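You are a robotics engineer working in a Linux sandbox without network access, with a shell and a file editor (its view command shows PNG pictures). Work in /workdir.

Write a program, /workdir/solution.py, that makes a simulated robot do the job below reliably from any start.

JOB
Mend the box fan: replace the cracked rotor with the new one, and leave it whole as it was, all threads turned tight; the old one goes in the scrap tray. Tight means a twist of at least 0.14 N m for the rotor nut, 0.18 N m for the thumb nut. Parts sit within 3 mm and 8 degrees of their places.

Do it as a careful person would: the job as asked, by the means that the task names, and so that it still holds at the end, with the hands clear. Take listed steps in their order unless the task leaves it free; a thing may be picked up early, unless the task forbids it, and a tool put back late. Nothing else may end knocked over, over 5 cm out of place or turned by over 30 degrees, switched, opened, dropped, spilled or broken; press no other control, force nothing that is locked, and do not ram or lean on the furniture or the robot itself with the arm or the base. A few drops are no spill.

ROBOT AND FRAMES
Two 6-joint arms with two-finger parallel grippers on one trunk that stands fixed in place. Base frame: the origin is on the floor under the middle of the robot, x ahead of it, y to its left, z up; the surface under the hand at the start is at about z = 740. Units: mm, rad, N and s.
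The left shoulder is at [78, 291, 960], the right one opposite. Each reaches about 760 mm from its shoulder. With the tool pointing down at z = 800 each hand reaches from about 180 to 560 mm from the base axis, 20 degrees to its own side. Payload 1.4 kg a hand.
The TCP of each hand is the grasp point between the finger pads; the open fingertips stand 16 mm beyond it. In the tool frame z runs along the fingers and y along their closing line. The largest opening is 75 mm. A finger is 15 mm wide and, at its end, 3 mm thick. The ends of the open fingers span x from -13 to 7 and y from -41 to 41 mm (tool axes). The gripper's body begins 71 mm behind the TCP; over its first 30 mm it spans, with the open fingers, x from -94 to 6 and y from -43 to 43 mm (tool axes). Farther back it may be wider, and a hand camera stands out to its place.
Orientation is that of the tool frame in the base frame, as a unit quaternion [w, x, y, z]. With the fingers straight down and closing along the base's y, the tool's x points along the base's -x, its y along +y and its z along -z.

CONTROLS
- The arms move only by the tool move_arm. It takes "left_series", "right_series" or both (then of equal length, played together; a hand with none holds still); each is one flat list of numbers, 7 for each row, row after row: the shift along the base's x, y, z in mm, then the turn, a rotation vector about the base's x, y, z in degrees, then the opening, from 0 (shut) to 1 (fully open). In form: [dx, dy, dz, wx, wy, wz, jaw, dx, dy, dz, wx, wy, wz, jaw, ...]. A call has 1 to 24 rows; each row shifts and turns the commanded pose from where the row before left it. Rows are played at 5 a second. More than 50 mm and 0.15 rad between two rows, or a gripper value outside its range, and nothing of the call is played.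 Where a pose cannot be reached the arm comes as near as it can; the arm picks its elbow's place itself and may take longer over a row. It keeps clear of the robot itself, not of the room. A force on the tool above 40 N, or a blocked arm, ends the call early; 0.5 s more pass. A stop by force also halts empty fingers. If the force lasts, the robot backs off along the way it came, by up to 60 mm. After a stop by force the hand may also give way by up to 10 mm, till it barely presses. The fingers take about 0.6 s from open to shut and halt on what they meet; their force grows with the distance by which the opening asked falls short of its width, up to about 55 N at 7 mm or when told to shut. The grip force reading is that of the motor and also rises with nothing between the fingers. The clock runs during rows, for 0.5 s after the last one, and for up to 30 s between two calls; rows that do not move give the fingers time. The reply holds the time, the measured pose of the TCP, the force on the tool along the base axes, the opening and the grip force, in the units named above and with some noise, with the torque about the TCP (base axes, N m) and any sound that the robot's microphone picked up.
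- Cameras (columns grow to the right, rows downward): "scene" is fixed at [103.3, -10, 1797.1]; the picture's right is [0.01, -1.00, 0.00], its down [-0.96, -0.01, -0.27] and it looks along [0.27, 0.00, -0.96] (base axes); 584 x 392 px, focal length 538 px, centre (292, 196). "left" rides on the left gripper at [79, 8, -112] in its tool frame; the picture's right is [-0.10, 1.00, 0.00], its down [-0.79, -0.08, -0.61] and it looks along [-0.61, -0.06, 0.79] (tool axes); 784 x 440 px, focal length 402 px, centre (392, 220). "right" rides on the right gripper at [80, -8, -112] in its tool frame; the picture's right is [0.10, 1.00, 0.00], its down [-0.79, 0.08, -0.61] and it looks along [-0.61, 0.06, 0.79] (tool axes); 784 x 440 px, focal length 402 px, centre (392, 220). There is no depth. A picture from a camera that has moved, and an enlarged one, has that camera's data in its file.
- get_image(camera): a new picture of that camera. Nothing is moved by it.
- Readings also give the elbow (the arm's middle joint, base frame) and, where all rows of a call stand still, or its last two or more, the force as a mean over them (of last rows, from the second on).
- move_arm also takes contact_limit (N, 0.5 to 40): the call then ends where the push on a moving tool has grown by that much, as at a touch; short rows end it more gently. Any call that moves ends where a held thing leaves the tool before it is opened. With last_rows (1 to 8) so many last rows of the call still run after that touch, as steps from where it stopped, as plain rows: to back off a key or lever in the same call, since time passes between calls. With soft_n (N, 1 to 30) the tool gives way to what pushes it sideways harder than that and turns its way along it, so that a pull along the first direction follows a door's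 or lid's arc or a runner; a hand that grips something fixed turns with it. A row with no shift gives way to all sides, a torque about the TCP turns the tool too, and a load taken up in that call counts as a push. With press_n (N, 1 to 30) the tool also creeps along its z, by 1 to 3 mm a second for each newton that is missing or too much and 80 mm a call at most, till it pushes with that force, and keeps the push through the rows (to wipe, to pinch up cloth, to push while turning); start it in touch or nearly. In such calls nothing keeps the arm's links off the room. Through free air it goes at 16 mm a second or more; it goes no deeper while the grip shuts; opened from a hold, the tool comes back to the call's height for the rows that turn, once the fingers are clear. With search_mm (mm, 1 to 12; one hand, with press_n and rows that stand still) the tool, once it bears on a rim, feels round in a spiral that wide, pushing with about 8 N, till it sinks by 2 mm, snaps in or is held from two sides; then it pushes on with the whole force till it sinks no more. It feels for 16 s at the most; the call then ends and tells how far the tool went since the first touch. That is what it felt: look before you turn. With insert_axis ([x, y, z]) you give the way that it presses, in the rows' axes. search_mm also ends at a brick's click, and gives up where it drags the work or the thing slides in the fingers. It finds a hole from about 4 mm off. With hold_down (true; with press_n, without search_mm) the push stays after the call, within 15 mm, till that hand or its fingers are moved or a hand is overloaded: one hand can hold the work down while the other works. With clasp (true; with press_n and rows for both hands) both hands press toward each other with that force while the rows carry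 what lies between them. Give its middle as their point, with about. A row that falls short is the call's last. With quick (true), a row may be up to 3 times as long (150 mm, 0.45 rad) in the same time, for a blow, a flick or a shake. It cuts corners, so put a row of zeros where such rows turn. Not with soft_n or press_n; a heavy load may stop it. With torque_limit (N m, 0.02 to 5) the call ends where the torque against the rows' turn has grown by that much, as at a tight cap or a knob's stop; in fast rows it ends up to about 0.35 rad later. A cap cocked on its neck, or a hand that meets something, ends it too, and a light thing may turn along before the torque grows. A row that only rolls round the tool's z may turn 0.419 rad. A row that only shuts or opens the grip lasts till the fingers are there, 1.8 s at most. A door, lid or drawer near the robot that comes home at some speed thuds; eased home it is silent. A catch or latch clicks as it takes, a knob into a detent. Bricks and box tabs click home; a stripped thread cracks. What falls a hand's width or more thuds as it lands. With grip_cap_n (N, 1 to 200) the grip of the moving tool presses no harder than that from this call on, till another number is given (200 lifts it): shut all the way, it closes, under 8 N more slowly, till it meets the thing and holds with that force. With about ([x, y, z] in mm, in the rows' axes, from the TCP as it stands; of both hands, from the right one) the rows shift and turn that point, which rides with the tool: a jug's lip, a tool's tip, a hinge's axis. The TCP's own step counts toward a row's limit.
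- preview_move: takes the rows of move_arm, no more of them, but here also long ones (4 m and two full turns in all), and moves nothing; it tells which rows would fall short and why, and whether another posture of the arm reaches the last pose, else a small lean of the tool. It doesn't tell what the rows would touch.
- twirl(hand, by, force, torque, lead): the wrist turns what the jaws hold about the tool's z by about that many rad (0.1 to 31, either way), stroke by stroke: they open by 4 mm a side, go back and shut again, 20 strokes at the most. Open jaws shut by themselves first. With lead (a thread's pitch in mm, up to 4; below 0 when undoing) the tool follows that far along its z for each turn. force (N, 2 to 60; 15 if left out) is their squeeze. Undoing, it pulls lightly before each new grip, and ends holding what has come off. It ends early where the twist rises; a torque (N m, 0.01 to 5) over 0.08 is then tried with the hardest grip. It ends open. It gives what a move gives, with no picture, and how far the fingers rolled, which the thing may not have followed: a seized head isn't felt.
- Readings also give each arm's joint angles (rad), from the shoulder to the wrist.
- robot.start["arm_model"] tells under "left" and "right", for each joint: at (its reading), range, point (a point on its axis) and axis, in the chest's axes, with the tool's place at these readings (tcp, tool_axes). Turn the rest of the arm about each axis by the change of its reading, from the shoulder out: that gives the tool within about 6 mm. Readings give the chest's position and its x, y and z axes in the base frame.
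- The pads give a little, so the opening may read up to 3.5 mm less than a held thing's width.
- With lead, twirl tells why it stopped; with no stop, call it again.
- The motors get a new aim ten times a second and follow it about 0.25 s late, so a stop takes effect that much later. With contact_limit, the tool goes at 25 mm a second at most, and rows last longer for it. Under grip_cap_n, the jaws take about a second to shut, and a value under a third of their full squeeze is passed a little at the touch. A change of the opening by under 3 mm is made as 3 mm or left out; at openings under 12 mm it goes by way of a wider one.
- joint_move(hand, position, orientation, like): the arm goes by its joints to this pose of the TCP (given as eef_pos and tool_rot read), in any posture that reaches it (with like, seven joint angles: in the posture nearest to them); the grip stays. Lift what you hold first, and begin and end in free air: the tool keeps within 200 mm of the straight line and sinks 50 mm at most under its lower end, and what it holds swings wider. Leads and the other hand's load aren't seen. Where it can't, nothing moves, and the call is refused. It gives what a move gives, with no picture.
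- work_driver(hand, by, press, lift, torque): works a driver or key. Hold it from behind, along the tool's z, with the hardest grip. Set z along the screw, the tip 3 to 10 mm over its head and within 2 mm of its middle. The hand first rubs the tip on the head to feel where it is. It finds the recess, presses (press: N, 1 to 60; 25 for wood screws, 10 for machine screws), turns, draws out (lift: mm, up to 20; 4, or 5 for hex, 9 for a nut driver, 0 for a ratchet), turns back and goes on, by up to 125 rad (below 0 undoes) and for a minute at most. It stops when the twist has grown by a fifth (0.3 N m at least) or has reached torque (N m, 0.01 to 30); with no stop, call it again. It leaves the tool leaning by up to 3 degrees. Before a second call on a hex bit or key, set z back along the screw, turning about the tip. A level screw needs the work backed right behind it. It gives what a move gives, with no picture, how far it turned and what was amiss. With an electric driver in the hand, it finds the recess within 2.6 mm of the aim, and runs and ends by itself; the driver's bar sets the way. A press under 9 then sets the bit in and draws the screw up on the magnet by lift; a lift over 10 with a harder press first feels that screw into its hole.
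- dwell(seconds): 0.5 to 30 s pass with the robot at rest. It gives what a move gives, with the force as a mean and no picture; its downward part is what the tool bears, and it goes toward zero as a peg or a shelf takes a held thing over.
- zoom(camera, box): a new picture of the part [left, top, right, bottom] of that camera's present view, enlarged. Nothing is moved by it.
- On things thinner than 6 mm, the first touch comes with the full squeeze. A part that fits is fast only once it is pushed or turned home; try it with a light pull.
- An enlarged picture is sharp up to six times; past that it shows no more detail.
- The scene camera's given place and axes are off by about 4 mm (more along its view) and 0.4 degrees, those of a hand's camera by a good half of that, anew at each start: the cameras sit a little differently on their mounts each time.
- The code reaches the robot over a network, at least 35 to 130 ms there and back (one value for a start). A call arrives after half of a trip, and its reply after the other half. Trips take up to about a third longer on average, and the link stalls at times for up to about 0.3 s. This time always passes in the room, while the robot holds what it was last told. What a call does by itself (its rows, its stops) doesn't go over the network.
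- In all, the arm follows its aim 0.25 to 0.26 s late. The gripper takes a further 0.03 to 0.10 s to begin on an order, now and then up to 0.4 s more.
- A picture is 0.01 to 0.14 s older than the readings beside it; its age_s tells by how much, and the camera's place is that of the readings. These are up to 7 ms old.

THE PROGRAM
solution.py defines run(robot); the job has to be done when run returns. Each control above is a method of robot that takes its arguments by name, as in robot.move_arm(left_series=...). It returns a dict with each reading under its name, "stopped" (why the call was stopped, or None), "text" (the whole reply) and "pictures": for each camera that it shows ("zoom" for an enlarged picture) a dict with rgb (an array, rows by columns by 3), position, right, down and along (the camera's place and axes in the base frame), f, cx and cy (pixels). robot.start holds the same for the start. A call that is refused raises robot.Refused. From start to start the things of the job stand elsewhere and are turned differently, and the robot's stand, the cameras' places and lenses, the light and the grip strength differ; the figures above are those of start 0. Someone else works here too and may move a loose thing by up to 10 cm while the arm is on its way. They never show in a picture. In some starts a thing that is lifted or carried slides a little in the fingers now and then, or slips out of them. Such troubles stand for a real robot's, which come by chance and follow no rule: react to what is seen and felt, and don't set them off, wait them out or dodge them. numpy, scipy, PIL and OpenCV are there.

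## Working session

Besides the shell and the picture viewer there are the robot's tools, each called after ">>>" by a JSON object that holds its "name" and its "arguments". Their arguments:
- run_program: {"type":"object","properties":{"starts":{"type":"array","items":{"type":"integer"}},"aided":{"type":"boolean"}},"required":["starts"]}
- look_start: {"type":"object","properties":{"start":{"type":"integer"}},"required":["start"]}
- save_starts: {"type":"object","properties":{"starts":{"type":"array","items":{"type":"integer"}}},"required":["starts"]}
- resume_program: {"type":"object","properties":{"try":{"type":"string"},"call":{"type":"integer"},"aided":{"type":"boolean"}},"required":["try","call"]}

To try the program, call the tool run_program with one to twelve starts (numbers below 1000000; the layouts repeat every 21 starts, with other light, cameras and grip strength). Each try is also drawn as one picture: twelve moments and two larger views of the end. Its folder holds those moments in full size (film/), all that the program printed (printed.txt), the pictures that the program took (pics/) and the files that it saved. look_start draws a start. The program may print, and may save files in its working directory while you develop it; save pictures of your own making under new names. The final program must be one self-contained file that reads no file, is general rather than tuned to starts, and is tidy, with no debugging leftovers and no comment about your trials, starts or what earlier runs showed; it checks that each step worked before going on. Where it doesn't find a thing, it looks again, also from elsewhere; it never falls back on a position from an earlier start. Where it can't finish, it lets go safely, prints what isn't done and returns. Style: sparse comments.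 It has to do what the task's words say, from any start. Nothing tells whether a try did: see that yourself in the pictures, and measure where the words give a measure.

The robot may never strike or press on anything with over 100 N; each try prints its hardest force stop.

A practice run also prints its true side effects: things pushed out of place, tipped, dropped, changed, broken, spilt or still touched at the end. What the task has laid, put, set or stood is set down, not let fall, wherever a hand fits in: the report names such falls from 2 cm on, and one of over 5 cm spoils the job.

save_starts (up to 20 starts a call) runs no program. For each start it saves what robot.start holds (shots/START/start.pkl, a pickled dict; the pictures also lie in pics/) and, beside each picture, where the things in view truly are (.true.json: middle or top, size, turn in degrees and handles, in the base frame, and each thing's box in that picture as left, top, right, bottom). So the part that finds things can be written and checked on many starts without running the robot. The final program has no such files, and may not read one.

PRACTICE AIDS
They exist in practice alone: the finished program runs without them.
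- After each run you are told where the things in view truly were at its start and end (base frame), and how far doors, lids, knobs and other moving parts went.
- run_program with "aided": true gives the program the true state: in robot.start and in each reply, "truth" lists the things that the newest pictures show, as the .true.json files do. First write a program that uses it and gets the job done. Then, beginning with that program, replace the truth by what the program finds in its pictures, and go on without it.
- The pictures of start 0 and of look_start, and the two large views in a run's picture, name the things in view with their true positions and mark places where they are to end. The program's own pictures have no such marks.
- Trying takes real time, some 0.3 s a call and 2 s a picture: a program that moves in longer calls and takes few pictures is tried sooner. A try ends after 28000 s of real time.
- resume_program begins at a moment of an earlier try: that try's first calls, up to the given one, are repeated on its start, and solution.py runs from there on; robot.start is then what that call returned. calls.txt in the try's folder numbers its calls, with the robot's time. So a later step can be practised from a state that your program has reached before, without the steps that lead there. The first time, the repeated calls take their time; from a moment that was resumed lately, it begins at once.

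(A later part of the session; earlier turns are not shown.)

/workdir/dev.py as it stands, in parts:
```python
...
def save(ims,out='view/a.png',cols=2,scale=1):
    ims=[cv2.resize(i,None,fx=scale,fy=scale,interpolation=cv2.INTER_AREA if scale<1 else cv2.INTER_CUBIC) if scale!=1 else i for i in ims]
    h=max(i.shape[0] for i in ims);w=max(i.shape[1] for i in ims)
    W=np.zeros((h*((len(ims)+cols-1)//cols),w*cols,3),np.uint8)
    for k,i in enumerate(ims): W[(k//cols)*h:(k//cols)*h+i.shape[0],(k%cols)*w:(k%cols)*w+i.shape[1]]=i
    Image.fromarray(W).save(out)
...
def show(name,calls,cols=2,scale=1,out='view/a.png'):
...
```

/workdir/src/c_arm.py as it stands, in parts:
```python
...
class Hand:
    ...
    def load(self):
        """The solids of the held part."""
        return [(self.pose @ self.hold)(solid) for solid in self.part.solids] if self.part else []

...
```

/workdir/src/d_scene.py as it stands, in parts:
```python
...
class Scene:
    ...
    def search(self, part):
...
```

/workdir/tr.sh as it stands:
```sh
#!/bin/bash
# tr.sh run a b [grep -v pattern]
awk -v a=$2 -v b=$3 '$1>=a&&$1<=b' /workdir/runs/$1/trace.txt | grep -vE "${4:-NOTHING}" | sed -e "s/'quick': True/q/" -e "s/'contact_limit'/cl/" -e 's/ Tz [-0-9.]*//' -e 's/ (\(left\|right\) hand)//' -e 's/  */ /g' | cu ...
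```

```bash
cd /workdir && ./tr.sh 024_start23 560 670 | cut -c1-230
```

```text
 560 1023.5 look r at [-140.6 -21.2 37. ] yaw 37 True 98/113 innov [-0.3 -1.1 -0.2] [-0. 0.1 -0. ]
 560 1023.5 inspect True 33/36 hold [0.1 0. 0.9] [-0.4 0. ] thumb nut at [-140.5 -21.1 23.9] yaw 75.7 tilt 0.4 | est-true [-1.6 -0.1 0.9] yaw -4.0 tilt 0
 560 1023.5 >> insert right
 561 1024.7 mv r 2 [-1.4 -1. 82.8 -0.1 0.1 0.1] jaw 20 F [-0.1 0. -2.5] gap 24.1 40.8 
 562 1027.3 mv r 10 [ 82.8 83. 1. -0.3 -2.3 -73.5] jaw 20 {'quick': False} F [-0.6 -2. 0.5] gap 24.1 41.0 
 563 1027.3 look r at [-58.2 57.6 121.5] yaw -37 True 190/198 innov [-0.7 0.3 -0.2] [-0.1 0.1 0. ]
 563 1027.3 inspect True 31/36 hold [0.1 0.1 0.9] [0.1 0. ] thumb nut at [-58. 57.6 108.4] yaw 1.8 tilt 0.1 | est-true [-0. -0.4 0.4] yaw -78.0 tilt 1
 564 1028.3 mv r 1 [ 1. -0.3 -29.7 0.1 -0. 0. ] jaw 20 F [2. 2.3 1.2] gap 24.1 40.5 
 565 1028.3 look r at [-58.6 57.4 92.3] yaw -37 True 178/198 innov [-0.5 0.5 -0.6] [-0. 0.1 0. ]
 565 1028.3 inspect True 33/36 hold [0.1 0. 0.9] [-0.1 0.2] thumb nut at [-58.6 57.3 79.3] yaw 1.7 tilt 0.2 | est-true [-0.6 -0.6 0.3] yaw -78.0 tilt 1
 566 1029.3 mv r 1 [ 1.3 -0.5 -0. 0.2 0. 0.1] jaw 20 F [-4.1 -2.4 -0.2] gap 24.1 41.0 
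 567 1029.3 look r at [-57.2 58. 91.7] yaw -37 True 178/199 innov [0.1 0.6 0.3] [ 0. -0.1 0.1]
 567 1029.3 inspect True 34/36 hold [0. 0.1 0.9] [-0.5 0.1] thumb nut at [-57.1 58. 78.6] yaw 1.7 tilt 0.5 | est-true [-0.1 -0.9 0.6] yaw -78.0 tilt 1
 568 1030.3 mv r 1 [ 0.1 -1. 0.2 0.3 0.3 0. ] jaw 20 F [ 2.5 3.5 -0.4] gap 24.1 41.2 
 569 1031.2 mv r 1 [ 0.1 0.4 0.8 0.1 0.2 -0.2] jaw 20 F [ 2.2 2.8 -0.2] gap 24.1 40.4 
 570 1031.9 mv r 1 [-0.6 -0.8 -0.4 -0.1 -0.1 -0.2] jaw 20 F [1. 2.2 0.8] gap 24.1 40.6 
 571 1032.7 mv r 1 [ 0. 0.2 0.3 -0. -0.3 -0.1] jaw 20 F [ 2.8 2.2 -0.6] gap 24.1 41.1 
 572 1032.7 look r at [-57.4 56.6 90.2] yaw -37 True 176/198 innov [-0.1 -0.2 -0.4] [-0. 0.1 -0.1]
 572 1032.7 inspect True 33/36 hold [-0.1 0. 1. ] [-0.2 0. ] thumb nut at [-57.4 56.7 77.2] yaw 1.6 tilt 0.2 | est-true [-0.5 -0.3 0.2] yaw -78.0 tilt 2
 573 1033.7 mv r 1 [0.4 0.2 1.4 0.2 0.2 0.2] jaw 20 F [-2. -1.5 -0.2] gap 24.1 40.9 
 574 1034.5 mv r 1 [-0.4 -0.3 -0.5 0.1 0.1 0.1] jaw 20 F [1.8 2.4 0.5] gap 24.1 40.6 
 575 1035.4 mv r 1 [0.4 0.3 0.1 0.2 0. 0.2] jaw 20 F [ 2.2 2.7 -0.5] gap 24.1 40.6 
 576 1036.2 mv r 1 [ 0. 0.4 0.1 -0.1 -0.1 -0.1] jaw 20 F [-1.6 -0.9 0.1] gap 24.1 40.9 
 577 1036.2 look r at [-56.4 57.1 92.7] yaw -37 True 179/198 innov [ 0.3 -0.2 0.1] [ 0. -0. 0.1]
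 577 1036.2 inspect True 32/35 hold [-0.2 0.1 1. ] [-0.3 -0.1] thumb nut at [-56.4 57.2 79.7] yaw 2.1 tilt 0.4 | est-true [-0.5 -0.8 0.7] yaw -77.0 tilt 2
 578 1037.1 mv r 1 [-0.4 -0.1 -0.5 0.1 0.4 -0.2] jaw 20 F [0.2 1.1 0.3] gap 24.1 41.0 
 579 1037.9 mv r 1 [-0.1 -0.4 -0.4 0. 0.3 0.1] jaw 20 F [-2. -1.8 -1. ] gap 24.1 40.7 
 580 1038.7 mv r 1 [-0.4 -0.5 -0.7 0.1 -0. 0. ] jaw 20 F [0.4 0.2 0.5] gap 24.1 40.9 
 581 1039.5 mv r 1 [ 0.3 0.3 0.4 0.2 -0. 0. ] jaw 20 F [2.5 2.6 0.4] gap 24.1 40.7 
 582 1040.7 mv r 3 [ 0.1 0.1 -12.1 -0. 0. 0. ] jaw 20 {cl: 10.0} F [-2.1 -1.4 2.4] gap 24.1 40.6 
 583 1040.7 look r at [-56.7 56.7 82.2] yaw -37 True 157/180 innov [-0.2 0.5 0.3] [ 0. -0. -0.]
 583 1040.7 inspect True 32/35 hold [0. 0.1 0.8] [-0.3 -0.1] thumb nut at [-56.6 56.8 69.1] yaw 1.7 tilt 0.3 | est-true [ 0.3 -0.2 0.1] yaw -78.0 tilt 0
 584 1042.1 mv r 2 [0. 0. 0. 0. 0. 0.] jaw 35 F [-0.4 -0.5 0.7] gap 35.1 0.0 
 584 1042.1 let go thumb nut [-57. 57. 69.]
 584 1042.1 >> tighten thumb nut
 585 1043.8 mv r 1 [-0.5 -0.5 41.6 -1.2 -1.8 0.1] jaw 35 {q} F [ 0.7 -0.3 -1.7] gap 35.1 0.1 
 586 1043.8 look r at [-56.5 55.3 119.5] yaw -37 True 187/205 innov [ 0.5 -1.6 -0.6] [-0.1 0.1 -0.3]
 587 1044.7 mv r 1 [ -0.5 1.7 -17.6 -0.1 -0.1 0.2] jaw 35 {q} F [-0.2 -1.5 1.5] gap 35.1 0.0 
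 588 1045.7 mv r 2 [ 1.3 1. 0.2 0.1 -0.9 -30.7] jaw 35 {q} F [-0.5 -1.3 -1.6] gap 35.1 0.1 
 589 1045.7 look r at [-55.8 56.5 104.4] yaw -68 True 166/185 innov [0.5 0. 0.1] [ 0.1 -0. -0. ]
 590 1048.5 mv r 10 [ 3.7 -5.8 -0.1 -0.7 6.8 211.7] jaw 35 {q} F [-5.8 -4.8 -0.2] gap 35.1 0.0 
 591 1048.5 look r at [-56.1 57.4 104.5] yaw -216 True 52/52 innov [0.3 1. 0.2] [ 0.1 -0.1 0.1]
 592 1050.2 mv r 5 [ -0. -0.8 -20.3 -0.1 0. -0.1] jaw 35 {cl: 10.0} F [0.3 1.3 1.2] gap 35.1 0.1 
 593 1051.1 mv r 1 [ 0.1 0.5 -1.5 0. -0. -0.2] jaw 35 F [-1.8 -1.4 1.3] gap 35.1 0.1 
 594 1056.7 mv r 23 [ 0. 0. -0.6 -0. -0. 0. ] jaw 35 {q} F [3.3 2.9 0.2] gap 35.1 0.0 
 595 1062.5 mv r 23 [ 0.1 -0.2 -0.4 -0. 0.1 0. ] jaw 35 {q} F [ 6. 4.3 -0.6] gap 34.8 0.1 
 596 1062.5 look r at [-57.2 56.3 80.8] yaw -216 True 34/58 34/58 58/58 innov [-0.8 -1.4 -0.8] [-0.2 0.2 -0. ]
 596 1062.5 gauge 5.26 count 4.82 62/70 true (array([-57., 58., 78.]), -140.0, 0)
 597 1068.9 mv r 23 [ 0.5 1.2 0.2 0.1 -0.2 0.1] jaw 35 {q} F [4.2 2.4 0.5] gap 34.8 0.0 
 598 1074.8 mv r 23 [-0. 0.2 -0.7 0. -0. -0. ] jaw 35 {q} F [ 3.8 3.1 -0.5] gap 35.1 0.1 
 599 1080.5 mv r 23 [-0. -0.2 -0.7 0. 0. 0.1] jaw 35 {q} F [ 2. 1.4 -0.3] gap 34.8 0.1 
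 600 1080.5 look r at [-56.7 58. 80.8] yaw -216 True 57/57 innov [0.2 0.7 0.2] [ 0. -0.1 0.1]
 600 1080.5 gauge 3.42 count 3.06 53/68 true (array([-56., 58., 76.]), -53.0, 0)
 601 1086.5 mv r 23 [-0.2 -0.8 -1. -0.1 0. -0. ] jaw 35 {q} F [-6.2 -4.9 0.3] gap 34.8 0.0 
 602 1092.4 mv r 23 [ 0. 0.1 -0.6 -0. -0.1 0. ] jaw 35 {q} F [ 5.7 5. -1.2] gap 35.1 0.1 
 603 1098.3 mv r 23 [ 0.1 0.1 -0.6 -0. -0. -0. ] jaw 35 {q} F [1.3 0.9 0. ] gap 34.8 0.0 
 604 1098.3 look r at [-56.7 57.1 79. ] yaw -216 True 58/58 innov [0.3 0.1 0. ] [-0. -0. -0.1]
 604 1098.3 gauge 1.66 count 1.29 58/70 true (array([-57., 58., 74.]), 36.0, 0)
 605 1104.3 mv r 23 [-0.3 -0.1 -0.8 0. 0. 0.1] jaw 35 {q} F [-2.2 -2.8 0. ] gap 34.8 0.1 
 606 1110.2 mv r 24 [ -4.1 5.6 -0.9 0.5 -6.7 -211.5] jaw 20 {q, 'torque_limit': 0.32} F [-3.3 -3.4 0. ] gap 24.1 39.7 
 607 1113.7 mv r 12 [ 4.1 -5.8 0. -0.5 6.7 211.5] jaw 35 {q} F [2.9 1.8 0.2] gap 35.1 0.1 
 608 1113.7 look r at [-56.6 56.5 78.2] yaw -216 True 56/56 innov [-0.2 0.4 0.1] [ 0. -0. -0.]
 608 1113.7 gauge 0.51 count 0.11 62/70 true (array([-57., 58., 73.]), -26.0, 0)
 609 1118.1 mv r 24 [ -4.1 5.7 -0.6 0.5 -6.7 -211.5] jaw 20 {q, 'torque_limit': 0.32} F [-3.5 -2.2 1.2] gap 24.1 39.5 ['stopped in row 11: the torque grew by the amount a
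 610 1120.1 mv r 6 [ 4.9 0.8 -0.1 -0.4 2.7 85.8] jaw 35 {q} F [-0.7 -0.6 -0.3] gap 34.8 0.1 
 611 1120.1 look r at [-55.2 58.2 77.7] yaw -216 True 55/55 innov [ 0.6 -0.2 -0.1] [-0. 0. -0.3]
 611 1120.1 gauge 0.45 count 0.00 48/60 true (array([-57., 57., 73.]), -106.0, 0)
 612 1122.0 mv r 12 [ -2.7 -1.4 -0.7 -0. -1.1 -36. ] jaw 20 {q, 'torque_limit': 0.32} F [-2.8 -2.9 0.8] gap 24.1 39.8 ['stopped in row 4: the torque grew by the amount as
 613 1123.5 mv r 3 [-1.3 0.6 -0.6 -0.2 0.3 2.2] jaw 35 {q} F [-4.8 -4.2 0.2] gap 34.8 0.0 
 613 1123.5 ==== step 14 put_on thumb nut real 1254
 613 1123.5 >> put_on thumb nut
 613 1123.5 >> pick thumb nut right 15 7.0
 614 1124.7 mv r 1 [ 0.2 0.2 44.9 0.2 -0. 0.3] jaw 35 F [ 5.3 5.4 -0.8] gap 34.8 0.1 
 615 1127.9 mv r 10 [ 87.2 -207.2 -58.3 -0.7 -3.2 -137.8] jaw 48 {q} F [-5.7 -1.4 1.2] gap 47.7 0.1 
 616 1127.9 look r at [ 36.6 -152.4 66.5] yaw 8 True 99/114 innov [ 1.2 -0.1 0.9] [ 0.1 -0.2 0. ]
 616 1127.9 locate True 48/64 2/64 thumb nut at [ 43.5 -160. 1. ] yaw -86.1 tilt 0.1 | est-true [-9.5 6. 0. ] yaw 100.0 tilt 5
 617 1128.9 mv r 1 [ 7.3 -6.8 -29. -0. 0.1 -0.4] jaw 48 F [0. 0.7 1.6] gap 47.7 0.0 
 618 1128.9 look r at [ 43.2 -158.7 38.2] yaw 7 True 70/98 70/98 72/98 innov [0.1 1.2 0.8] [ 0. -0.1 0.2]
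 618 1128.9 locate False 0/68 22/72 10/72 thumb nut at [ 43.5 -160. 1. ] yaw -86.1 tilt 0.1 | est-true [-40.5 30. -2. ] yaw 53.0 tilt 90
 618 1128.9 !! TROUBLE the thumb nut is not where it was
 618 1128.9 >> recover
 619 1130.5 mv l 1 [0. 0. 0. 0. 0. 0.] jaw 39 F [ 0.1 0.1 -0.3] gap 38.9 0.1 
 620 1131.7 mv l 2 [ 0.2 1.3 -0.2 0.1 -0.1 0. ] jaw 49 F [-1.1 -1. -0.4] gap 48.8 0.0 
 621 1132.5 mv r 1 [0. 0. 0. 0. 0. 0.] jaw 48 F [-0.8 0.3 2. ] gap 47.7 0.0 
 622 1133.5 mv r 2 [-0.4 -0.4 0.3 -0.1 -0. 0.1] jaw 58 F [-0.4 -0.1 0.6] gap 57.7 0.0 
 623 1134.5 mv r 2 [-0.3 -0. 84.5 0. -0. -0. ] jaw 58 F [ 2.5 0.1 -2.6] gap 57.7 0.0 
 623 1134.5 >> put_on thumb nut
 623 1134.5 >> search thumb nut
 624 1135.5 mv l 1 [-0.5 -1. 0.9 -0.3 0.2 -0. ] jaw 49 {q} F [-0.7 0.6 -1.1] gap 48.8 0.1 
 625 1137.5 mv r 7 [-216.5 -182. 67.8 0.9 0.8 -7.3] jaw 58 {q} F [ 3.5 -2. 0.5] gap 57.7 0.0 
 626 1137.5 locate True 193/272 67/68 71/71 thumb nut at [ -47.2 -126. 0.3] yaw -86.1 tilt 0.0 | est-true [ 8.8 -69. -62.7] yaw -103.0 tilt 0
 626 1137.5 >> pick thumb nut right 15 73.4
 627 1141.1 mv r 9 [ 128.9 211. -125.8 0.6 0.9 73.7] jaw 48 {q} F [1.1 0. 1.2] gap 47.7 0.0 
 628 1141.1 look r at [ -47.4 -125.5 65.4] yaw 74 True 68/68 innov [ 0.5 -0.9 0.2] [-0. -0. -0.1]
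 628 1141.1 locate False 15/70 15/34 6/40 thumb nut at [ -47.2 -126. 0.3] yaw -86.1 tilt 0.0 | est-true [ 8.8 -69. -62.7] yaw -103.0 tilt 0
 628 1141.1 !! TROUBLE the thumb nut is not where it was
 628 1141.1 >> recover
 629 1142.5 mv l 1 [0. 0. 0. 0. 0. 0.] jaw 49 F [ 0.4 0.8 -0.8] gap 48.8 0.1 
 630 1143.7 mv l 2 [ 0.4 0.6 0. 0.2 -0.1 0. ] jaw 59 F [-1. -1.2 -1.2] gap 58.8 0.1 
 631 1144.5 mv r 1 [0. 0. 0. 0. 0. 0.] jaw 48 F [-1. 0.6 1.1] gap 47.7 0.1 
 632 1145.7 mv r 2 [-0.6 0.7 0.3 -0. -0. 0.1] jaw 58 F [-1. 0.4 1.1] gap 57.7 0.0 
 633 1146.7 mv r 2 [-0.1 0.1 57. -0. 0. -0. ] jaw 58 F [-0.7 -0.5 -2.9] gap 57.7 0.0 
 633 1146.7 >> put_on thumb nut
 633 1146.7 >> search thumb nut
 634 1147.8 mv l 1 [-0.7 -1.1 0.1 -0.4 0.2 -0. ] jaw 59 {q} F [-1.2 -3.6 -2. ] gap 58.8 0.1 
 635 1149.6 mv r 6 [-128.6 -211.8 67.8 -0.7 -0.6 -73.8] jaw 58 {q} F [ 1.3 -0.3 -1. ] gap 57.7 0.0 
 636 1149.6 locate True 193/272 68/68 71/71 thumb nut at [ -47.1 -126. 0.3] yaw -86.1 tilt 0.0 | est-true [ 8.9 -69. -62.7] yaw -103.0 tilt 0
 636 1149.6 >> pick thumb nut right 15 73.4
 637 1152.9 mv r 9 [ 128.8 211.6 -125.1 0.8 0.6 73.5] jaw 48 {q} F [-0.5 0.7 2. ] gap 47.7 0.0 
 638 1152.9 look r at [ -47.1 -125.1 64.9] yaw 73 True 64/64 innov [-0.3 0.6 0.1] [0. 0. 0.1]
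 638 1152.9 locate False 23/70 11/33 1/46 thumb nut at [ -47.1 -126. 0.3] yaw -86.1 tilt 0.0 | est-true [ 8.9 -69. -62.7] yaw -103.0 tilt 0
 638 1152.9 !! TROUBLE the thumb nut is not where it was
 638 1152.9 >> recover
 639 1154.4 mv l 1 [0. 0. 0. 0. 0. 0.] jaw 59 F [-1.1 -0.9 0.6] gap 58.8 0.0 
 640 1155.6 mv l 2 [ 0.3 0.8 -0. 0. 0.1 0.1] jaw 69 F [ 2. -0.6 0.9] gap 68.8 0.1 
 641 1156.4 mv r 1 [0. 0. 0. 0. 0. 0.] jaw 48 F [1. 0. 1.4] gap 47.7 0.1 
 642 1157.6 mv r 2 [-0. 0.1 0.3 -0.1 -0.1 -0.1] jaw 58 F [-0.2 0. 0.9] gap 57.7 0.0 
 643 1158.6 mv r 2 [-0.2 0.1 57.4 -0. 0. -0. ] jaw 58 F [ 0.4 -0.3 -1.5] gap 57.7 0.2 
 643 1158.6 >> put_on thumb nut
 643 1158.6 >> search thumb nut
 644 1159.6 mv l 1 [-0.5 -1.5 0.2 -0. -0.2 -0.1] jaw 69 {q} F [1.6 0.6 1.2] gap 68.8 0.1 
 645 1161.4 mv r 6 [-129. -211.7 67.8 -0.5 -0.7 -73.5] jaw 58 {q} F [ 0.1 -0.1 -2.5] gap 57.7 0.1 
 646 1161.4 locate True 193/272 68/68 71/71 thumb nut at [ -47.2 -126. 0.4] yaw -86.1 tilt 0.0 | est-true [ 8.8 -69. -62.6] yaw -103.0 tilt 0
 646 1161.4 >> pick thumb nut right 15 73.4
 647 1164.9 mv r 9 [ 129.4 209.9 -125.2 0.5 0.6 73.5] jaw 48 {q} F [-3.1 -0.7 1.4] gap 47.7 0.0 
 648 1164.9 look r at [ -47.6 -126.8 66. ] yaw 73 True 63/64 innov [ 0.3 -0.8 0. ] [-0. -0. -0.]
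 648 1164.9 locate False 9/39 7/21 2/25 thumb nut at [ -47.2 -126. 0.4] yaw -86.1 tilt 0.0 | est-true [ 8.8 -69. -62.6] yaw -103.0 tilt 0
 648 1164.9 !! TROUBLE the thumb nut is not where it was
 648 1164.9 >> recover
 649 1166.6 mv l 1 [0. 0. 0. 0. 0. 0.] jaw 69 F [0. 0.7 0. ] gap 68.8 0.1 
 650 1167.6 mv l 2 [-0.1 0.2 0.1 -0. 0. -0. ] jaw 75 F [0.9 0.7 0.1] gap 74.7 0.1 
 651 1168.4 mv r 1 [0. 0. 0. 0. 0. 0.] jaw 48 F [-1.1 0.2 0.8] gap 47.7 0.1 
 652 1169.4 mv r 2 [-0.5 -0.3 0.6 -0. 0. -0.1] jaw 58 F [ 0. 0.2 -0.3] gap 57.7 0.0 
 653 1170.4 mv r 2 [-0. -0.7 56.6 -0. 0. 0. ] jaw 58 F [-2.2 -0.4 -1.3] gap 57.7 0.0 
 653 1170.4 >> put_on thumb nut
 653 1170.4 >> search thumb nut
 654 1171.4 mv l 1 [ 0. -0.4 -0.2 0.1 -0.1 0. ] jaw 75 {q} F [ 0.3 -0.3 -0.3] gap 74.7 0.2 
 655 1173.2 mv r 6 [-128.9 -209.2 67.8 -0.7 -0.7 -73.6] jaw 58 {q} F [ 3.1 -2. 0. ] gap 57.7 0.0 
 656 1173.2 locate True 195/272 68/68 71/71 thumb nut at [ -47.1 -125.9 0.3] yaw -86.1 tilt 0.0 | est-true [ 8.9 -68.9 -62.7] yaw -103.0 tilt 0
 656 1173.2 >> pick thumb nut right 15 73.4
 657 1176.7 mv r 9 [ 129.1 211.4 -125.2 0.6 0.6 73.5] jaw 48 {q} F [2. 0.1 1.4] gap 47.7 0.0 
 658 1176.7 look r at [ -47.8 -125.9 65.7] yaw 73 True 63/63 innov [-0.1 -0.3 -0.1] [-0. 0. 0.]
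 658 1176.7 locate False 16/70 15/33 2/47 thumb nut at [ -47.1 -125.9 0.3] yaw -86.1 tilt 0.0 | est-true [ 8.9 -68.9 -62.7] yaw -103.0 tilt 0
 658 1176.7 !! TROUBLE the thumb nut is not where it was
 658 1176.7 >> recover
 659 1178.2 mv l 1 [0. 0. 0. 0. 0. 0.] jaw 75 F [-0.5 0.3 -0.2] gap 74.7 0.0 
 660 1179.0 mv r 1 [0. 0. 0. 0. 0. 0.] jaw 48 F [-0.3 -0.3 1.3] gap 47.7 0.1 
 661 1180.2 mv r 2 [-0.4 -0. 0.6 -0.2 0.1 -0.1] jaw 58 F [ 0. -0.7 -0.3] gap 57.7 0.0 
 662 1181.2 mv r 2 [-0.4 -0.1 56.9 -0.2 0.1 -0. ] jaw 58 F [ 1.5 0.8 -2.8] gap 57.7 0.2 
 662 1181.2 >> put_on thumb nut
 662 1181.2 >> search thumb nut
 663 1182.2 mv l 1 [ 0. -0.2 -0.1 0. -0. 0. ] jaw 75 {q} F [0.5 0.3 0.9] gap 74.7 0.0 
 664 1184.0 mv r 6 [-128.6 -210.9 67.7 -0.5 -1. -73.5] jaw 58 {q} F [ 1.2 -1.9 -1.1] gap 57.7 0.1 
 665 1184.0 locate True 194/272 67/68 71/71 thumb nut at [ -47.1 -125.9 0.3] yaw -86.1 tilt 0.0 | est-true [ 8.9 -68.9 -62.7] yaw -103.0 tilt 0
 665 1184.0 >> pick thumb nut right 15 73.4
 666 1187.4 mv r 9 [ 129.1 211.3 -124.9 0.6 0.6 73.7] jaw 48 {q} F [0.7 0. 2.2] gap 47.7 0.0 
 667 1187.4 look r at [ -48.7 -126.5 65.8] yaw 73 True 64/64 innov [-0.2 0.7 0.1] [0. 0. 0.1]
 667 1187.4 locate False 19/70 15/33 1/44 thumb nut at [ -47.1 -125.9 0.3] yaw -86.1 tilt 0.0 | est-true [ 8.9 -68.9 -62.7] yaw -103.0 tilt 0
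 667 1187.4 !! TROUBLE the thumb nut is not where it was
 667 1187.4 ==== step 15 withdraw None real 1303
 667 1187.4 >> recover
 668 1189.0 mv l 1 [0. 0. 0. 0. 0. 0.] jaw 75 F [-0.9 -1.1 -0.6] gap 74.7 0.1 
 669 1189.8 mv r 1 [0. 0. 0. 0. 0. 0.] jaw 48 F [-0.9 -0.3 0.2] gap 47.7 0.1 
 670 1191.0 mv r 2 [-0.9 -0.6 0.4 -0.2 0. -0.2] jaw 58 F [-0.5 0.3 -0.3] gap 57.7 0.1 
```

```bash
cd /workdir && ls runs/024_start23; cat runs/024_start23/printed.txt | tail -20; python -c "
from dev import *
ims=show('024_start23',[616,618,628,667],2,1)
"; ls runs/024_start23/pics | tail -5; ls runs/024_start23/film
```

```text
calls.txt
film
film.png
log.pkl
pics
printed.txt
solution.py
state_0.pkl
state_116.pkl
state_157.pkl
state_199.pkl
state_221.pkl
state_23.pkl
state_263.pkl
state_281.pkl
state_295.pkl
state_315.pkl
state_372.pkl
state_406.pkl
state_485.pkl
state_548.pkl
state_613.pkl
state_623.pkl
state_633.pkl
state_643.pkl
state_653.pkl
state_662.pkl
state_667.pkl
state_76.pkl
trace.txt
  [call 278, t 575, step 7] Trouble: the scrap tray is not where it was
  [call 618, t 1129, step 14] Trouble: the thumb nut is not where it was
  [call 628, t 1141, step 14] Trouble: the thumb nut is not where it was
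  [call 638, t 1153, step 14] Trouble: the thumb nut is not where it was
  [call 648, t 1165, step 14] Trouble: the thumb nut is not where it was
  [call 658, t 1177, step 14] Trouble: the thumb nut is not where it was
  [call 667, t 1187, step 14] Trouble: the thumb nut is not where it was
Not done: fit a thumb nut
calls 673 t 1194.8 real 1306
712_right.png
719_scene.json
719_scene.png
721_right.json
721_right.png
00_0s.png
01_35s.png
02_104s.png
03_153s.png
04_225s.png
05_361s.png
06_511s.png
07_757s.png
08_887s.png
09_1039s.png
10_1161s.png
11_1195s.png
```

View /workdir/view/a.png

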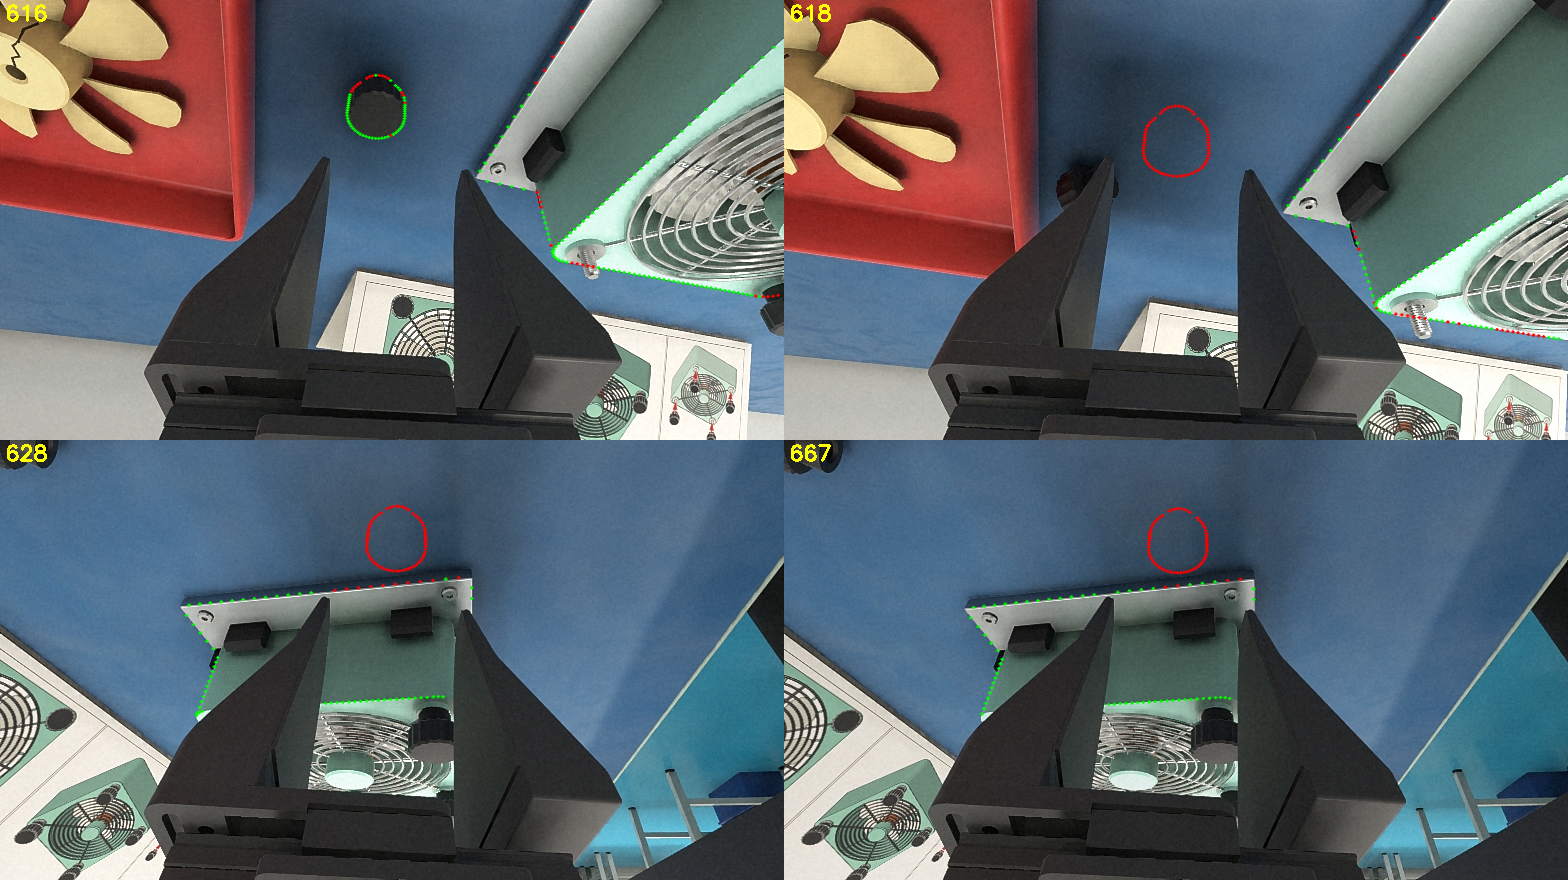

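```bash
cd /workdir && python -c "
from dev import *
im=np.array(Image.open('runs/024_start23/pics/719_scene.png').convert('RGB'))
save([im],cols=1,scale=2.2)
"; ./tr.sh 024_start22 430 460 'mv' | cut -c1-200
```

```text
 431 749.2 look l at [ 0.9 -1.2 73.6] yaw -48 True 137/151 innov [ 0.4 -0.2 0.7] [-0.1 -0.1 0. ]
 431 749.2 inspect True 232/342 hold [-0.6 -0. -0.5] [-0.1 -0. ] guard at [ 0.4 -0.8 60.1] yaw 0.0 tilt 0.1 | est-true [0.4 0.2 0.1] yaw -90.0 tilt 0
 432 750.7 let go guard [ 0. 0. 60.]
 432 750.7 ==== step 11 put_on thumb nut real 815
 432 750.7 >> put_on thumb nut
 432 750.7 >> pick thumb nut left 15 -6.0
 435 754.1 look l at [ 29.9 150.4 64.8] yaw -6 True 100/112 innov [ 0.5 -1.2 1. ] [-0.2 -0.2 0.2]
 435 754.1 locate True 65/65 65/65 thumb nut at [ 34.2 154.2 0.7] yaw 89.9 tilt 0.1 | est-true [-18.9 -1.8 0.7] yaw 5.0 tilt 0
 437 755.3 look l at [ 34.9 152.5 36.8] yaw -6 False 54/96 56/97 59/97 innov [-0.1 -0. 0. ] [0. 0. 0.]
 437 755.3 locate True 0/69 71/75 71/75 thumb nut at [113.5 159.9 0.2] yaw 89.9 tilt 0.1 | est-true [ 1.5 -0.1 0.2] yaw -2.0 tilt 0
 437 755.3 !! TROUBLE the thumb nut is not where it was
 437 755.3 >> recover
 442 761.1 >> put_on thumb nut
 442 761.1 >> pick thumb nut left 15 -4.8
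 445 763.7 look l at [114.8 161.6 65.5] yaw -4 False 33/35 innov [-0.1 -0. 0. ] [0. 0. 0.]
 445 763.7 locate True 63/65 63/65 thumb nut at [112.5 159.2 -0.2] yaw 89.8 tilt 0.1 | est-true [ 0.5 -0.9 -0.2] yaw -2.0 tilt 0
 447 764.8 look l at [113. 159.4 38. ] yaw -5 False 18/24 innov [-0.1 -0. -0. ] [-0. 0. 0.]
 447 764.8 locate True 60/67 63/69 thumb nut at [112.3 156.9 -1.1] yaw 89.8 tilt 0.1 | est-true [ 0.3 -3.1 -1.1] yaw -2.0 tilt 0
 450 767.6 look l at [112.4 156.7 12.8] yaw -5 False 12/18 innov [-0. -0. 0.] [-0. 0. 0.]
 450 767.6 locate True 55/70 56/70 thumb nut at [112.6 157.6 -1.6] yaw 89.8 tilt 0.0 | est-true [ 0.6 -2.4 -1.6] yaw -2.0 tilt 0
 455 771.6 look l at [112.7 157.8 33.9] yaw -5 False 18/26 innov [-0. -0. 0.] [ 0. -0. 0.]
 455 771.6 inspect True 31/36 hold [ 0.1 -0. 1.6] [-0.3 0. ] thumb nut at [112.8 157.8 21.4] yaw 89.9 tilt 0.3 | est-true [ 1.7 -1.2 -0.6] yaw -2.0 tilt 0
 455 771.6 >> insert left
 458 775.8 look l at [ 55.6 58.3 122.6] yaw -92 True 168/191 innov [-0.4 0.8 -0.1] [-0. 0.1 0.1]
 458 775.8 inspect True 32/36 hold [-0. 0. 1.7] [-0.3 0.2] thumb nut at [ 55.6 58.3 110.3] yaw 2.4 tilt 0.4 | est-true [ 0.6 -1.7 0.3] yaw -90.0 tilt 0
 460 776.8 look l at [58.6 57.5 94.5] yaw -92 True 170/197 innov [ 0.4 -0.6 1.2] [-0.1 -0.1 -0.1]
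 460 776.8 inspect True 34/36 hold [-0.3 0. 1.8] [-0.7 -0. ] thumb nut at [58.6 57.6 82.4] yaw 2.3 tilt 0.7 | est-true [ 0.6 -1.3 0.4] yaw -90.0 tilt 0
```

View /workdir/view/a.png

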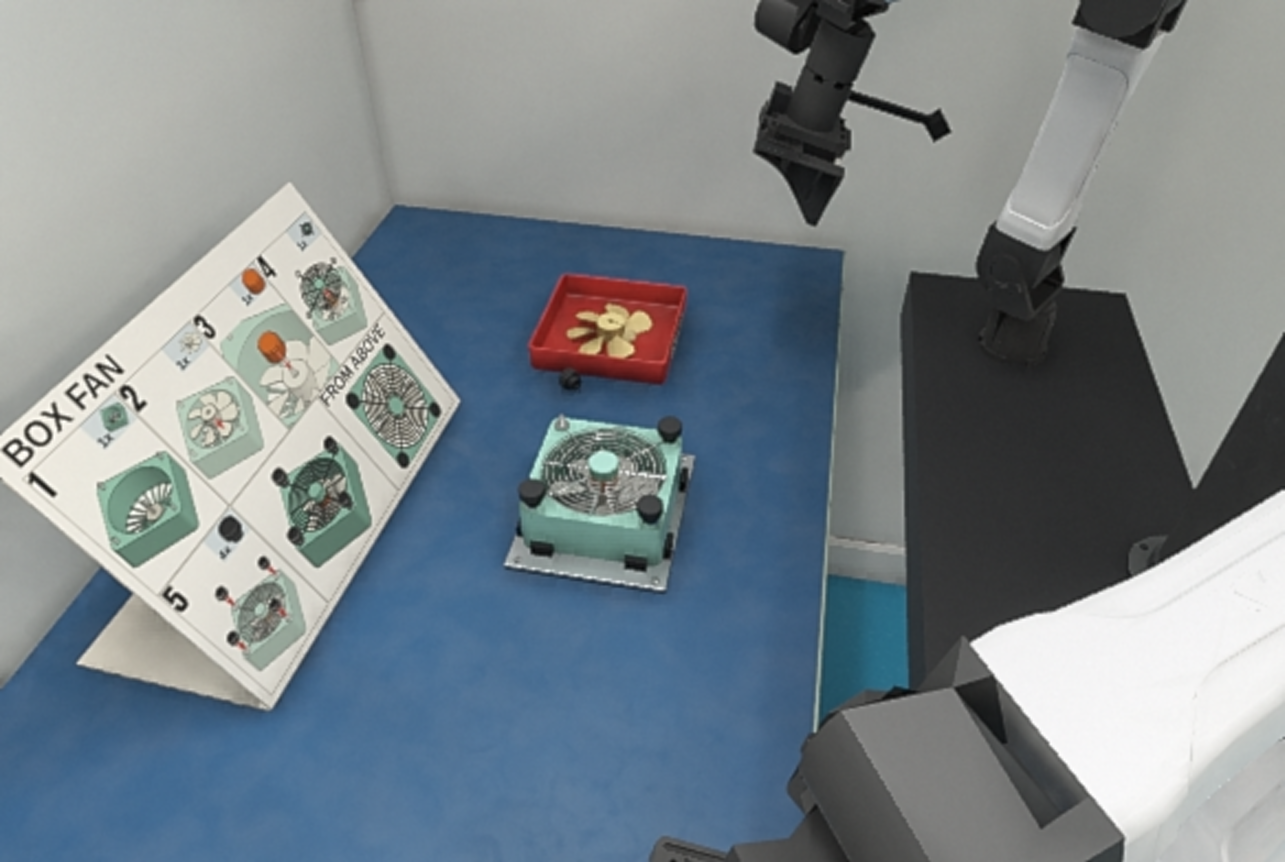

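```bash
cd /workdir && cat > t10.py <<'E'
import re,glob,sys
import numpy as np
for f in sorted(glob.glob('runs/%s*/trace.txt'%(sys.argv[1] if len(sys.argv)>1 else '02[1-9]'))):
    last=None
    for l in open(f):
        if '>> pick' in l: last=None
        m=re.search(r'inspect (\w+) .*hold \[(.*?)\] \[(.*?)\] (.*?) at .*?(est-true.*)?$',l)
        if m:
            h=np.array(m.group(2).split()+m.group(3).split(),float)
            if m.group(1)=='False' or (last is not None and (np.abs(h-last)[:3].max()>1.2 or np.abs(h-last)[3:].max()>2.5)): print(f[5:17],l[:12],m.group(1),m.group(4),last,h,m.group(5))
            last=h
E
python t10.py | cut -c1-220; grep -h "left the tool" runs/02*/trace.txt | head; python - <<'E'
import pickle,glob
import numpy as np
for s in range(0,60):
    st=pickle.load(open('/workdir/shots/%d/start.pkl'%s,'rb'))
    p=st['pictures']['scene']; print(s,np.round(p['position']),np.round(p['along'],2),round(p['f']),p['rgb'].shape[:2], '|', st['pictures']['left']['rgb'].shape[:2], round(st['pictures']['left']['f']))
E
```

```text
023_start0/t  571 1454.5  True cracked rotor [-0.6  0.   0.9 -1.6  0. ] [-1.   0.  -1.   0.3 -0.2] est-true [1.5 1.2 0.9] yaw -132.0 tilt 0
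024_start21/  271  565.2  True cracked rotor [ 0.7 -0.   1.   0.5 -0.3] [ 0.9  0.1  0.9 14.3  0.1] est-true [2.3 2.9 2. ] yaw -134.0 tilt 14
024_start21/  273  566.9  True cracked rotor [ 0.9  0.1  0.9 14.3  0.1] [ 0.7  0.1  1.1 -0.1 -0.3] est-true [2.6 2.6 1.9] yaw -135.0 tilt 1
024_start22/  284  566.0  True cracked rotor [-0.8  0.   1.4 -0.1 -0.3] [-0.6 -0.1  2.2 23.3 -0.4] est-true [-0.8  0.4  1.6] yaw -118.0 tilt 24
024_start22/  286  567.9  True cracked rotor [-0.6 -0.1  2.2 23.3 -0.4] [-1.5 -0.1  1.9  0.2 -0. ] est-true [-0.6  0.4  2.5] yaw -120.0 tilt 0
024_start23/  278  575.4  True cracked rotor [-0.2  0.   0.9  0.5  0.3] [-0.1  0.1  1.2 15.2  0.1] est-true [-4.6  1.1 -1. ] yaw -127.0 tilt 14
024_start23/  288  584.9  True cracked rotor [-0.1  0.2  1.3 14.9  0. ] [-0.5  0.2  1.2 -0.   0.1] est-true [-3.7 -1.4 -0.2] yaw -128.0 tilt 1
024_start23/  314  613.0  False new rotor [-0.3  0.3  0.8  0.2  0. ] [-0.3  0.3  0.8  0.5  0.1] est-true [-1.2  0.5  1. ] yaw -38.0 tilt 0
024_start28/  310  603.3  True cracked rotor [-0.2 -0.   2.1  1.  -0. ] [ 0.2  0.   2.2 14.5  0.1] est-true [0.2 1.  2.1] yaw -125.0 tilt 14
024_start28/  312  604.8  True cracked rotor [ 0.2  0.   2.2 14.5  0.1] [-0.3  0.1  2.3  0.1  0. ] est-true [ 0.3 -0.8  2. ] yaw -126.0 tilt 0
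024_start29/  270  540.9  True cracked rotor [-0.1 -0.   1.  -0.1  0. ] [-0.2  0.1  1.6 14.9  0.2] est-true [-3.8  0.5 -0.5] yaw -136.0 tilt 14
024_start29/  272  542.3  True cracked rotor [-0.2  0.1  1.6 14.9  0.2] [-0.7  0.1  1.7  0.1 -0.1] est-true [-3.5 -0.  -1.1] yaw -137.0 tilt 1
024_start32/  259  451.1  False thumb nut None [ 0.  -0.   1.3  0.1 -0.1] est-true [ 0.9 -1.  -0.5] yaw -86.0 tilt 0
024_start32/  262  454.0  False thumb nut [ 0.  -0.   1.3  0.1 -0.1] [ 0.  -0.   1.3  0.  -0.4] est-true [-0.  -1.1 -1.2] yaw -94.0 tilt 0
024_start32/  264  455.2  False thumb nut [ 0.  -0.   1.3  0.  -0.4] [ 0.  -0.   1.3  0.  -0. ] est-true [-0.6 -0.3 -0.9] yaw -95.0 tilt 1
024_start33/  280  581.1  True cracked rotor [0.9 0.1 1.6 0.4 0. ] [ 1.   0.2  1.8 15.2  0.2] est-true [-1.3  1.7  1.3] yaw -124.0 tilt 15
024_start33/  282  582.7  True cracked rotor [ 1.   0.2  1.8 15.2  0.2] [ 0.5  0.2  2.  -0.  -0.1] est-true [-0.2  0.9  1.8] yaw -124.0 tilt 0
0 [ 103.  -10. 1797.] [ 0.27  0.   -0.96] 538 (392, 584) | (440, 784) 402
1 [ 116.  353. 1788.] [ 0.27 -0.22 -0.94] 387 (392, 584) | (440, 784) 402
2 [  41.  853. 1554.] [ 0.39 -0.72 -0.58] 538 (392, 584) | (440, 784) 402
3 [ 203. -125. 1771.] [ 0.23  0.1  -0.97] 538 (392, 584) | (440, 784) 402
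4 [ 352.  620. 1399.] [ 0.12 -0.77 -0.62] 434 (392, 584) | (440, 784) 402
5 [ -64.  992. 1134.] [ 0.45 -0.87 -0.2 ] 538 (392, 584) | (440, 784) 402
6 [ -56.  695. 1170.] [ 0.45 -0.8  -0.38] 538 (392, 584) | (440, 784) 402
7 [ 282.  730. 1409.] [ 0.22 -0.78 -0.59] 480 (392, 584) | (440, 784) 402
8 [  36.  674. 1055.] [ 0.48 -0.85 -0.24] 538 (392, 584) | (440, 784) 402
9 [ 247.  600. 1401.] [ 0.13 -0.74 -0.66] 489 (392, 584) | (440, 784) 402
10 [ 179.  666. 1344.] [ 0.24 -0.79 -0.57] 459 (392, 584) | (440, 784) 402
11 [ -11.  -30. 2077.] [ 0.37  0.02 -0.93] 538 (392, 584) | (440, 784) 402
12 [ -55. -161. 2065.] [ 0.37  0.16 -0.91] 538 (392, 584) | (440, 784) 402
13 [-137.  992. 1205.] [ 0.39 -0.87 -0.29] 538 (392, 584) | (440, 784) 402
14 [-240. 1072. 1203.] [ 0.5  -0.82 -0.26] 538 (392, 584) | (440, 784) 402
15 [  25.  119. 2147.] [ 0.31 -0.19 -0.93] 538 (392, 584) | (440, 784) 402
16 [ 103.  745. 1063.] [ 0.34 -0.9  -0.26] 538 (392, 584) | (440, 784) 402
17 [  82.  -17. 1717.] [ 0.38  0.09 -0.92] 538 (392, 584) | (440, 784) 402
18 [ 201.  350. 1599.] [ 0.27 -0.46 -0.85] 474 (392, 584) | (440, 784) 402
19 [  67.  972. 1611.] [ 0.27 -0.72 -0.64] 538 (392, 584) | (440, 784) 402
20 [ 2.000e+00 -1.550e+02  2.046e+03] [ 0.39  0.09 -0.92] 538 (392, 584) | (440, 784) 402
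21 [ 152.  -87. 1804.] [ 0.22  0.11 -0.97] 538 (392, 584) | (440, 784) 402
22 [ 197.   17. 1833.] [ 0.26  0.1  -0.96] 538 (392, 584) | (440, 784) 402
23 [ 295.  554. 1455.] [ 0.14 -0.73 -0.67] 422 (392, 584) | (440, 784) 402
24 [ 118. -102. 1749.] [ 0.31  0.07 -0.95] 538 (392, 584) | (440, 784) 402
25 [ 340.  586. 1445.] [ 0.13 -0.73 -0.67] 425 (392, 584) | (440, 784) 402
26 [ -33.  451. 1653.] [ 0.44 -0.51 -0.74] 538 (392, 584) | (440, 784) 402
27 [-279.  942. 1320.] [ 0.5  -0.79 -0.37] 538 (392, 584) | (440, 784) 402
28 [ 297.  713. 1438.] [ 0.2  -0.76 -0.62] 475 (392, 584) | (440, 784) 402
29 [ 135. -234. 1775.] [ 0.27  0.16 -0.95] 538 (392, 584) | (440, 784) 402
30 [ 132.  828. 1659.] [ 0.2  -0.71 -0.67] 538 (392, 584) | (440, 784) 402
31 [  12. -204. 2069.] [ 0.31  0.16 -0.94] 538 (392, 584) | (440, 784) 402
32 [  42.  935. 1616.] [ 0.4  -0.69 -0.6 ] 538 (392, 584) | (440, 784) 402
33 [-158.  774. 1062.] [ 0.55 -0.81 -0.21] 538 (392, 584) | (440, 784) 402
34 [-151. 1003. 1124.] [ 0.41 -0.89 -0.21] 538 (392, 584) | (440, 784) 402
35 [ 149.   94. 1797.] [ 0.19 -0.01 -0.98] 510 (392, 584) | (440, 784) 402
36 [ 178.  -65. 1739.] [ 0.31 -0.07 -0.95] 538 (392, 584) | (440, 784) 402
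37 [ 123. -171. 1775.] [ 0.24  0.13 -0.96] 538 (392, 584) | (440, 784) 402
38 [  23.  957. 1601.] [ 0.32 -0.72 -0.61] 538 (392, 584) | (440, 784) 402
39 [ 210.  350. 1602.] [ 0.28 -0.5  -0.82] 400 (392, 584) | (440, 784) 402
40 [ 112.   32. 1762.] [ 0.25 -0.04 -0.97] 538 (392, 584) | (440, 784) 402
41 [  23.   48. 2131.] [ 0.34 -0.05 -0.94] 538 (392, 584) | (440, 784) 402
42 [ 151. -111. 1801.] [ 0.22  0.15 -0.96] 538 (392, 584) | (440, 784) 402
43 [   4.  308. 2135.] [ 0.28 -0.14 -0.95] 538 (392, 584) | (440, 784) 402
44 [ 339.  537. 1483.] [ 0.08 -0.71 -0.7 ] 422 (392, 584) | (440, 784) 402
45 [ 187. -179. 1811.] [ 0.26  0.17 -0.95] 538 (392, 584) | (440, 784) 402
46 [  63. -221. 2069.] [ 0.35  0.13 -0.93] 538 (392, 584) | (440, 784) 402
47 [ 182.  -36. 1756.] [ 0.22  0.02 -0.98] 522 (392, 584) | (440, 784) 402
48 [ -88.  157. 2084.] [ 0.31 -0.14 -0.94] 538 (392, 584) | (440, 784) 402
49 [ 362.  708. 1450.] [ 0.12 -0.77 -0.63] 480 (392, 584) | (440, 784) 402
50 [ 102. -226. 1768.] [ 0.3   0.14 -0.94] 538 (392, 584) | (440, 784) 402
51 [ 218.  632. 1341.] [ 0.14 -0.8  -0.58] 483 (392, 584) | (440, 784) 402
52 [ 127.  -46. 1748.] [ 0.26  0.02 -0.97] 538 (392, 584) | (440, 784) 402
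53 [-113.  894. 1560.] [ 0.46 -0.69 -0.56] 538 (392, 584) | (440, 784) 402
54 [ -15. -101. 2088.] [ 0.31  0.13 -0.94] 538 (392, 584) | (440, 784) 402
55 [   9.  -11. 1479.] [ 0.36 -0.07 -0.93] 222 (392, 584) | (440, 784) 402
56 [ -35.  802. 1084.] [ 0.52 -0.82 -0.24] 534 (392, 584) | (440, 784) 402
57 [  51.   28. 2160.] [ 0.31  0.01 -0.95] 538 (392, 584) | (440, 784) 402
58 [  52.  -85. 1760.] [ 0.31  0.01 -0.95] 538 (392, 584) | (440, 784) 402
59 [ 162.  738. 1345.] [ 0.28 -0.77 -0.57] 528 (392, 584) | (440, 784) 402
```

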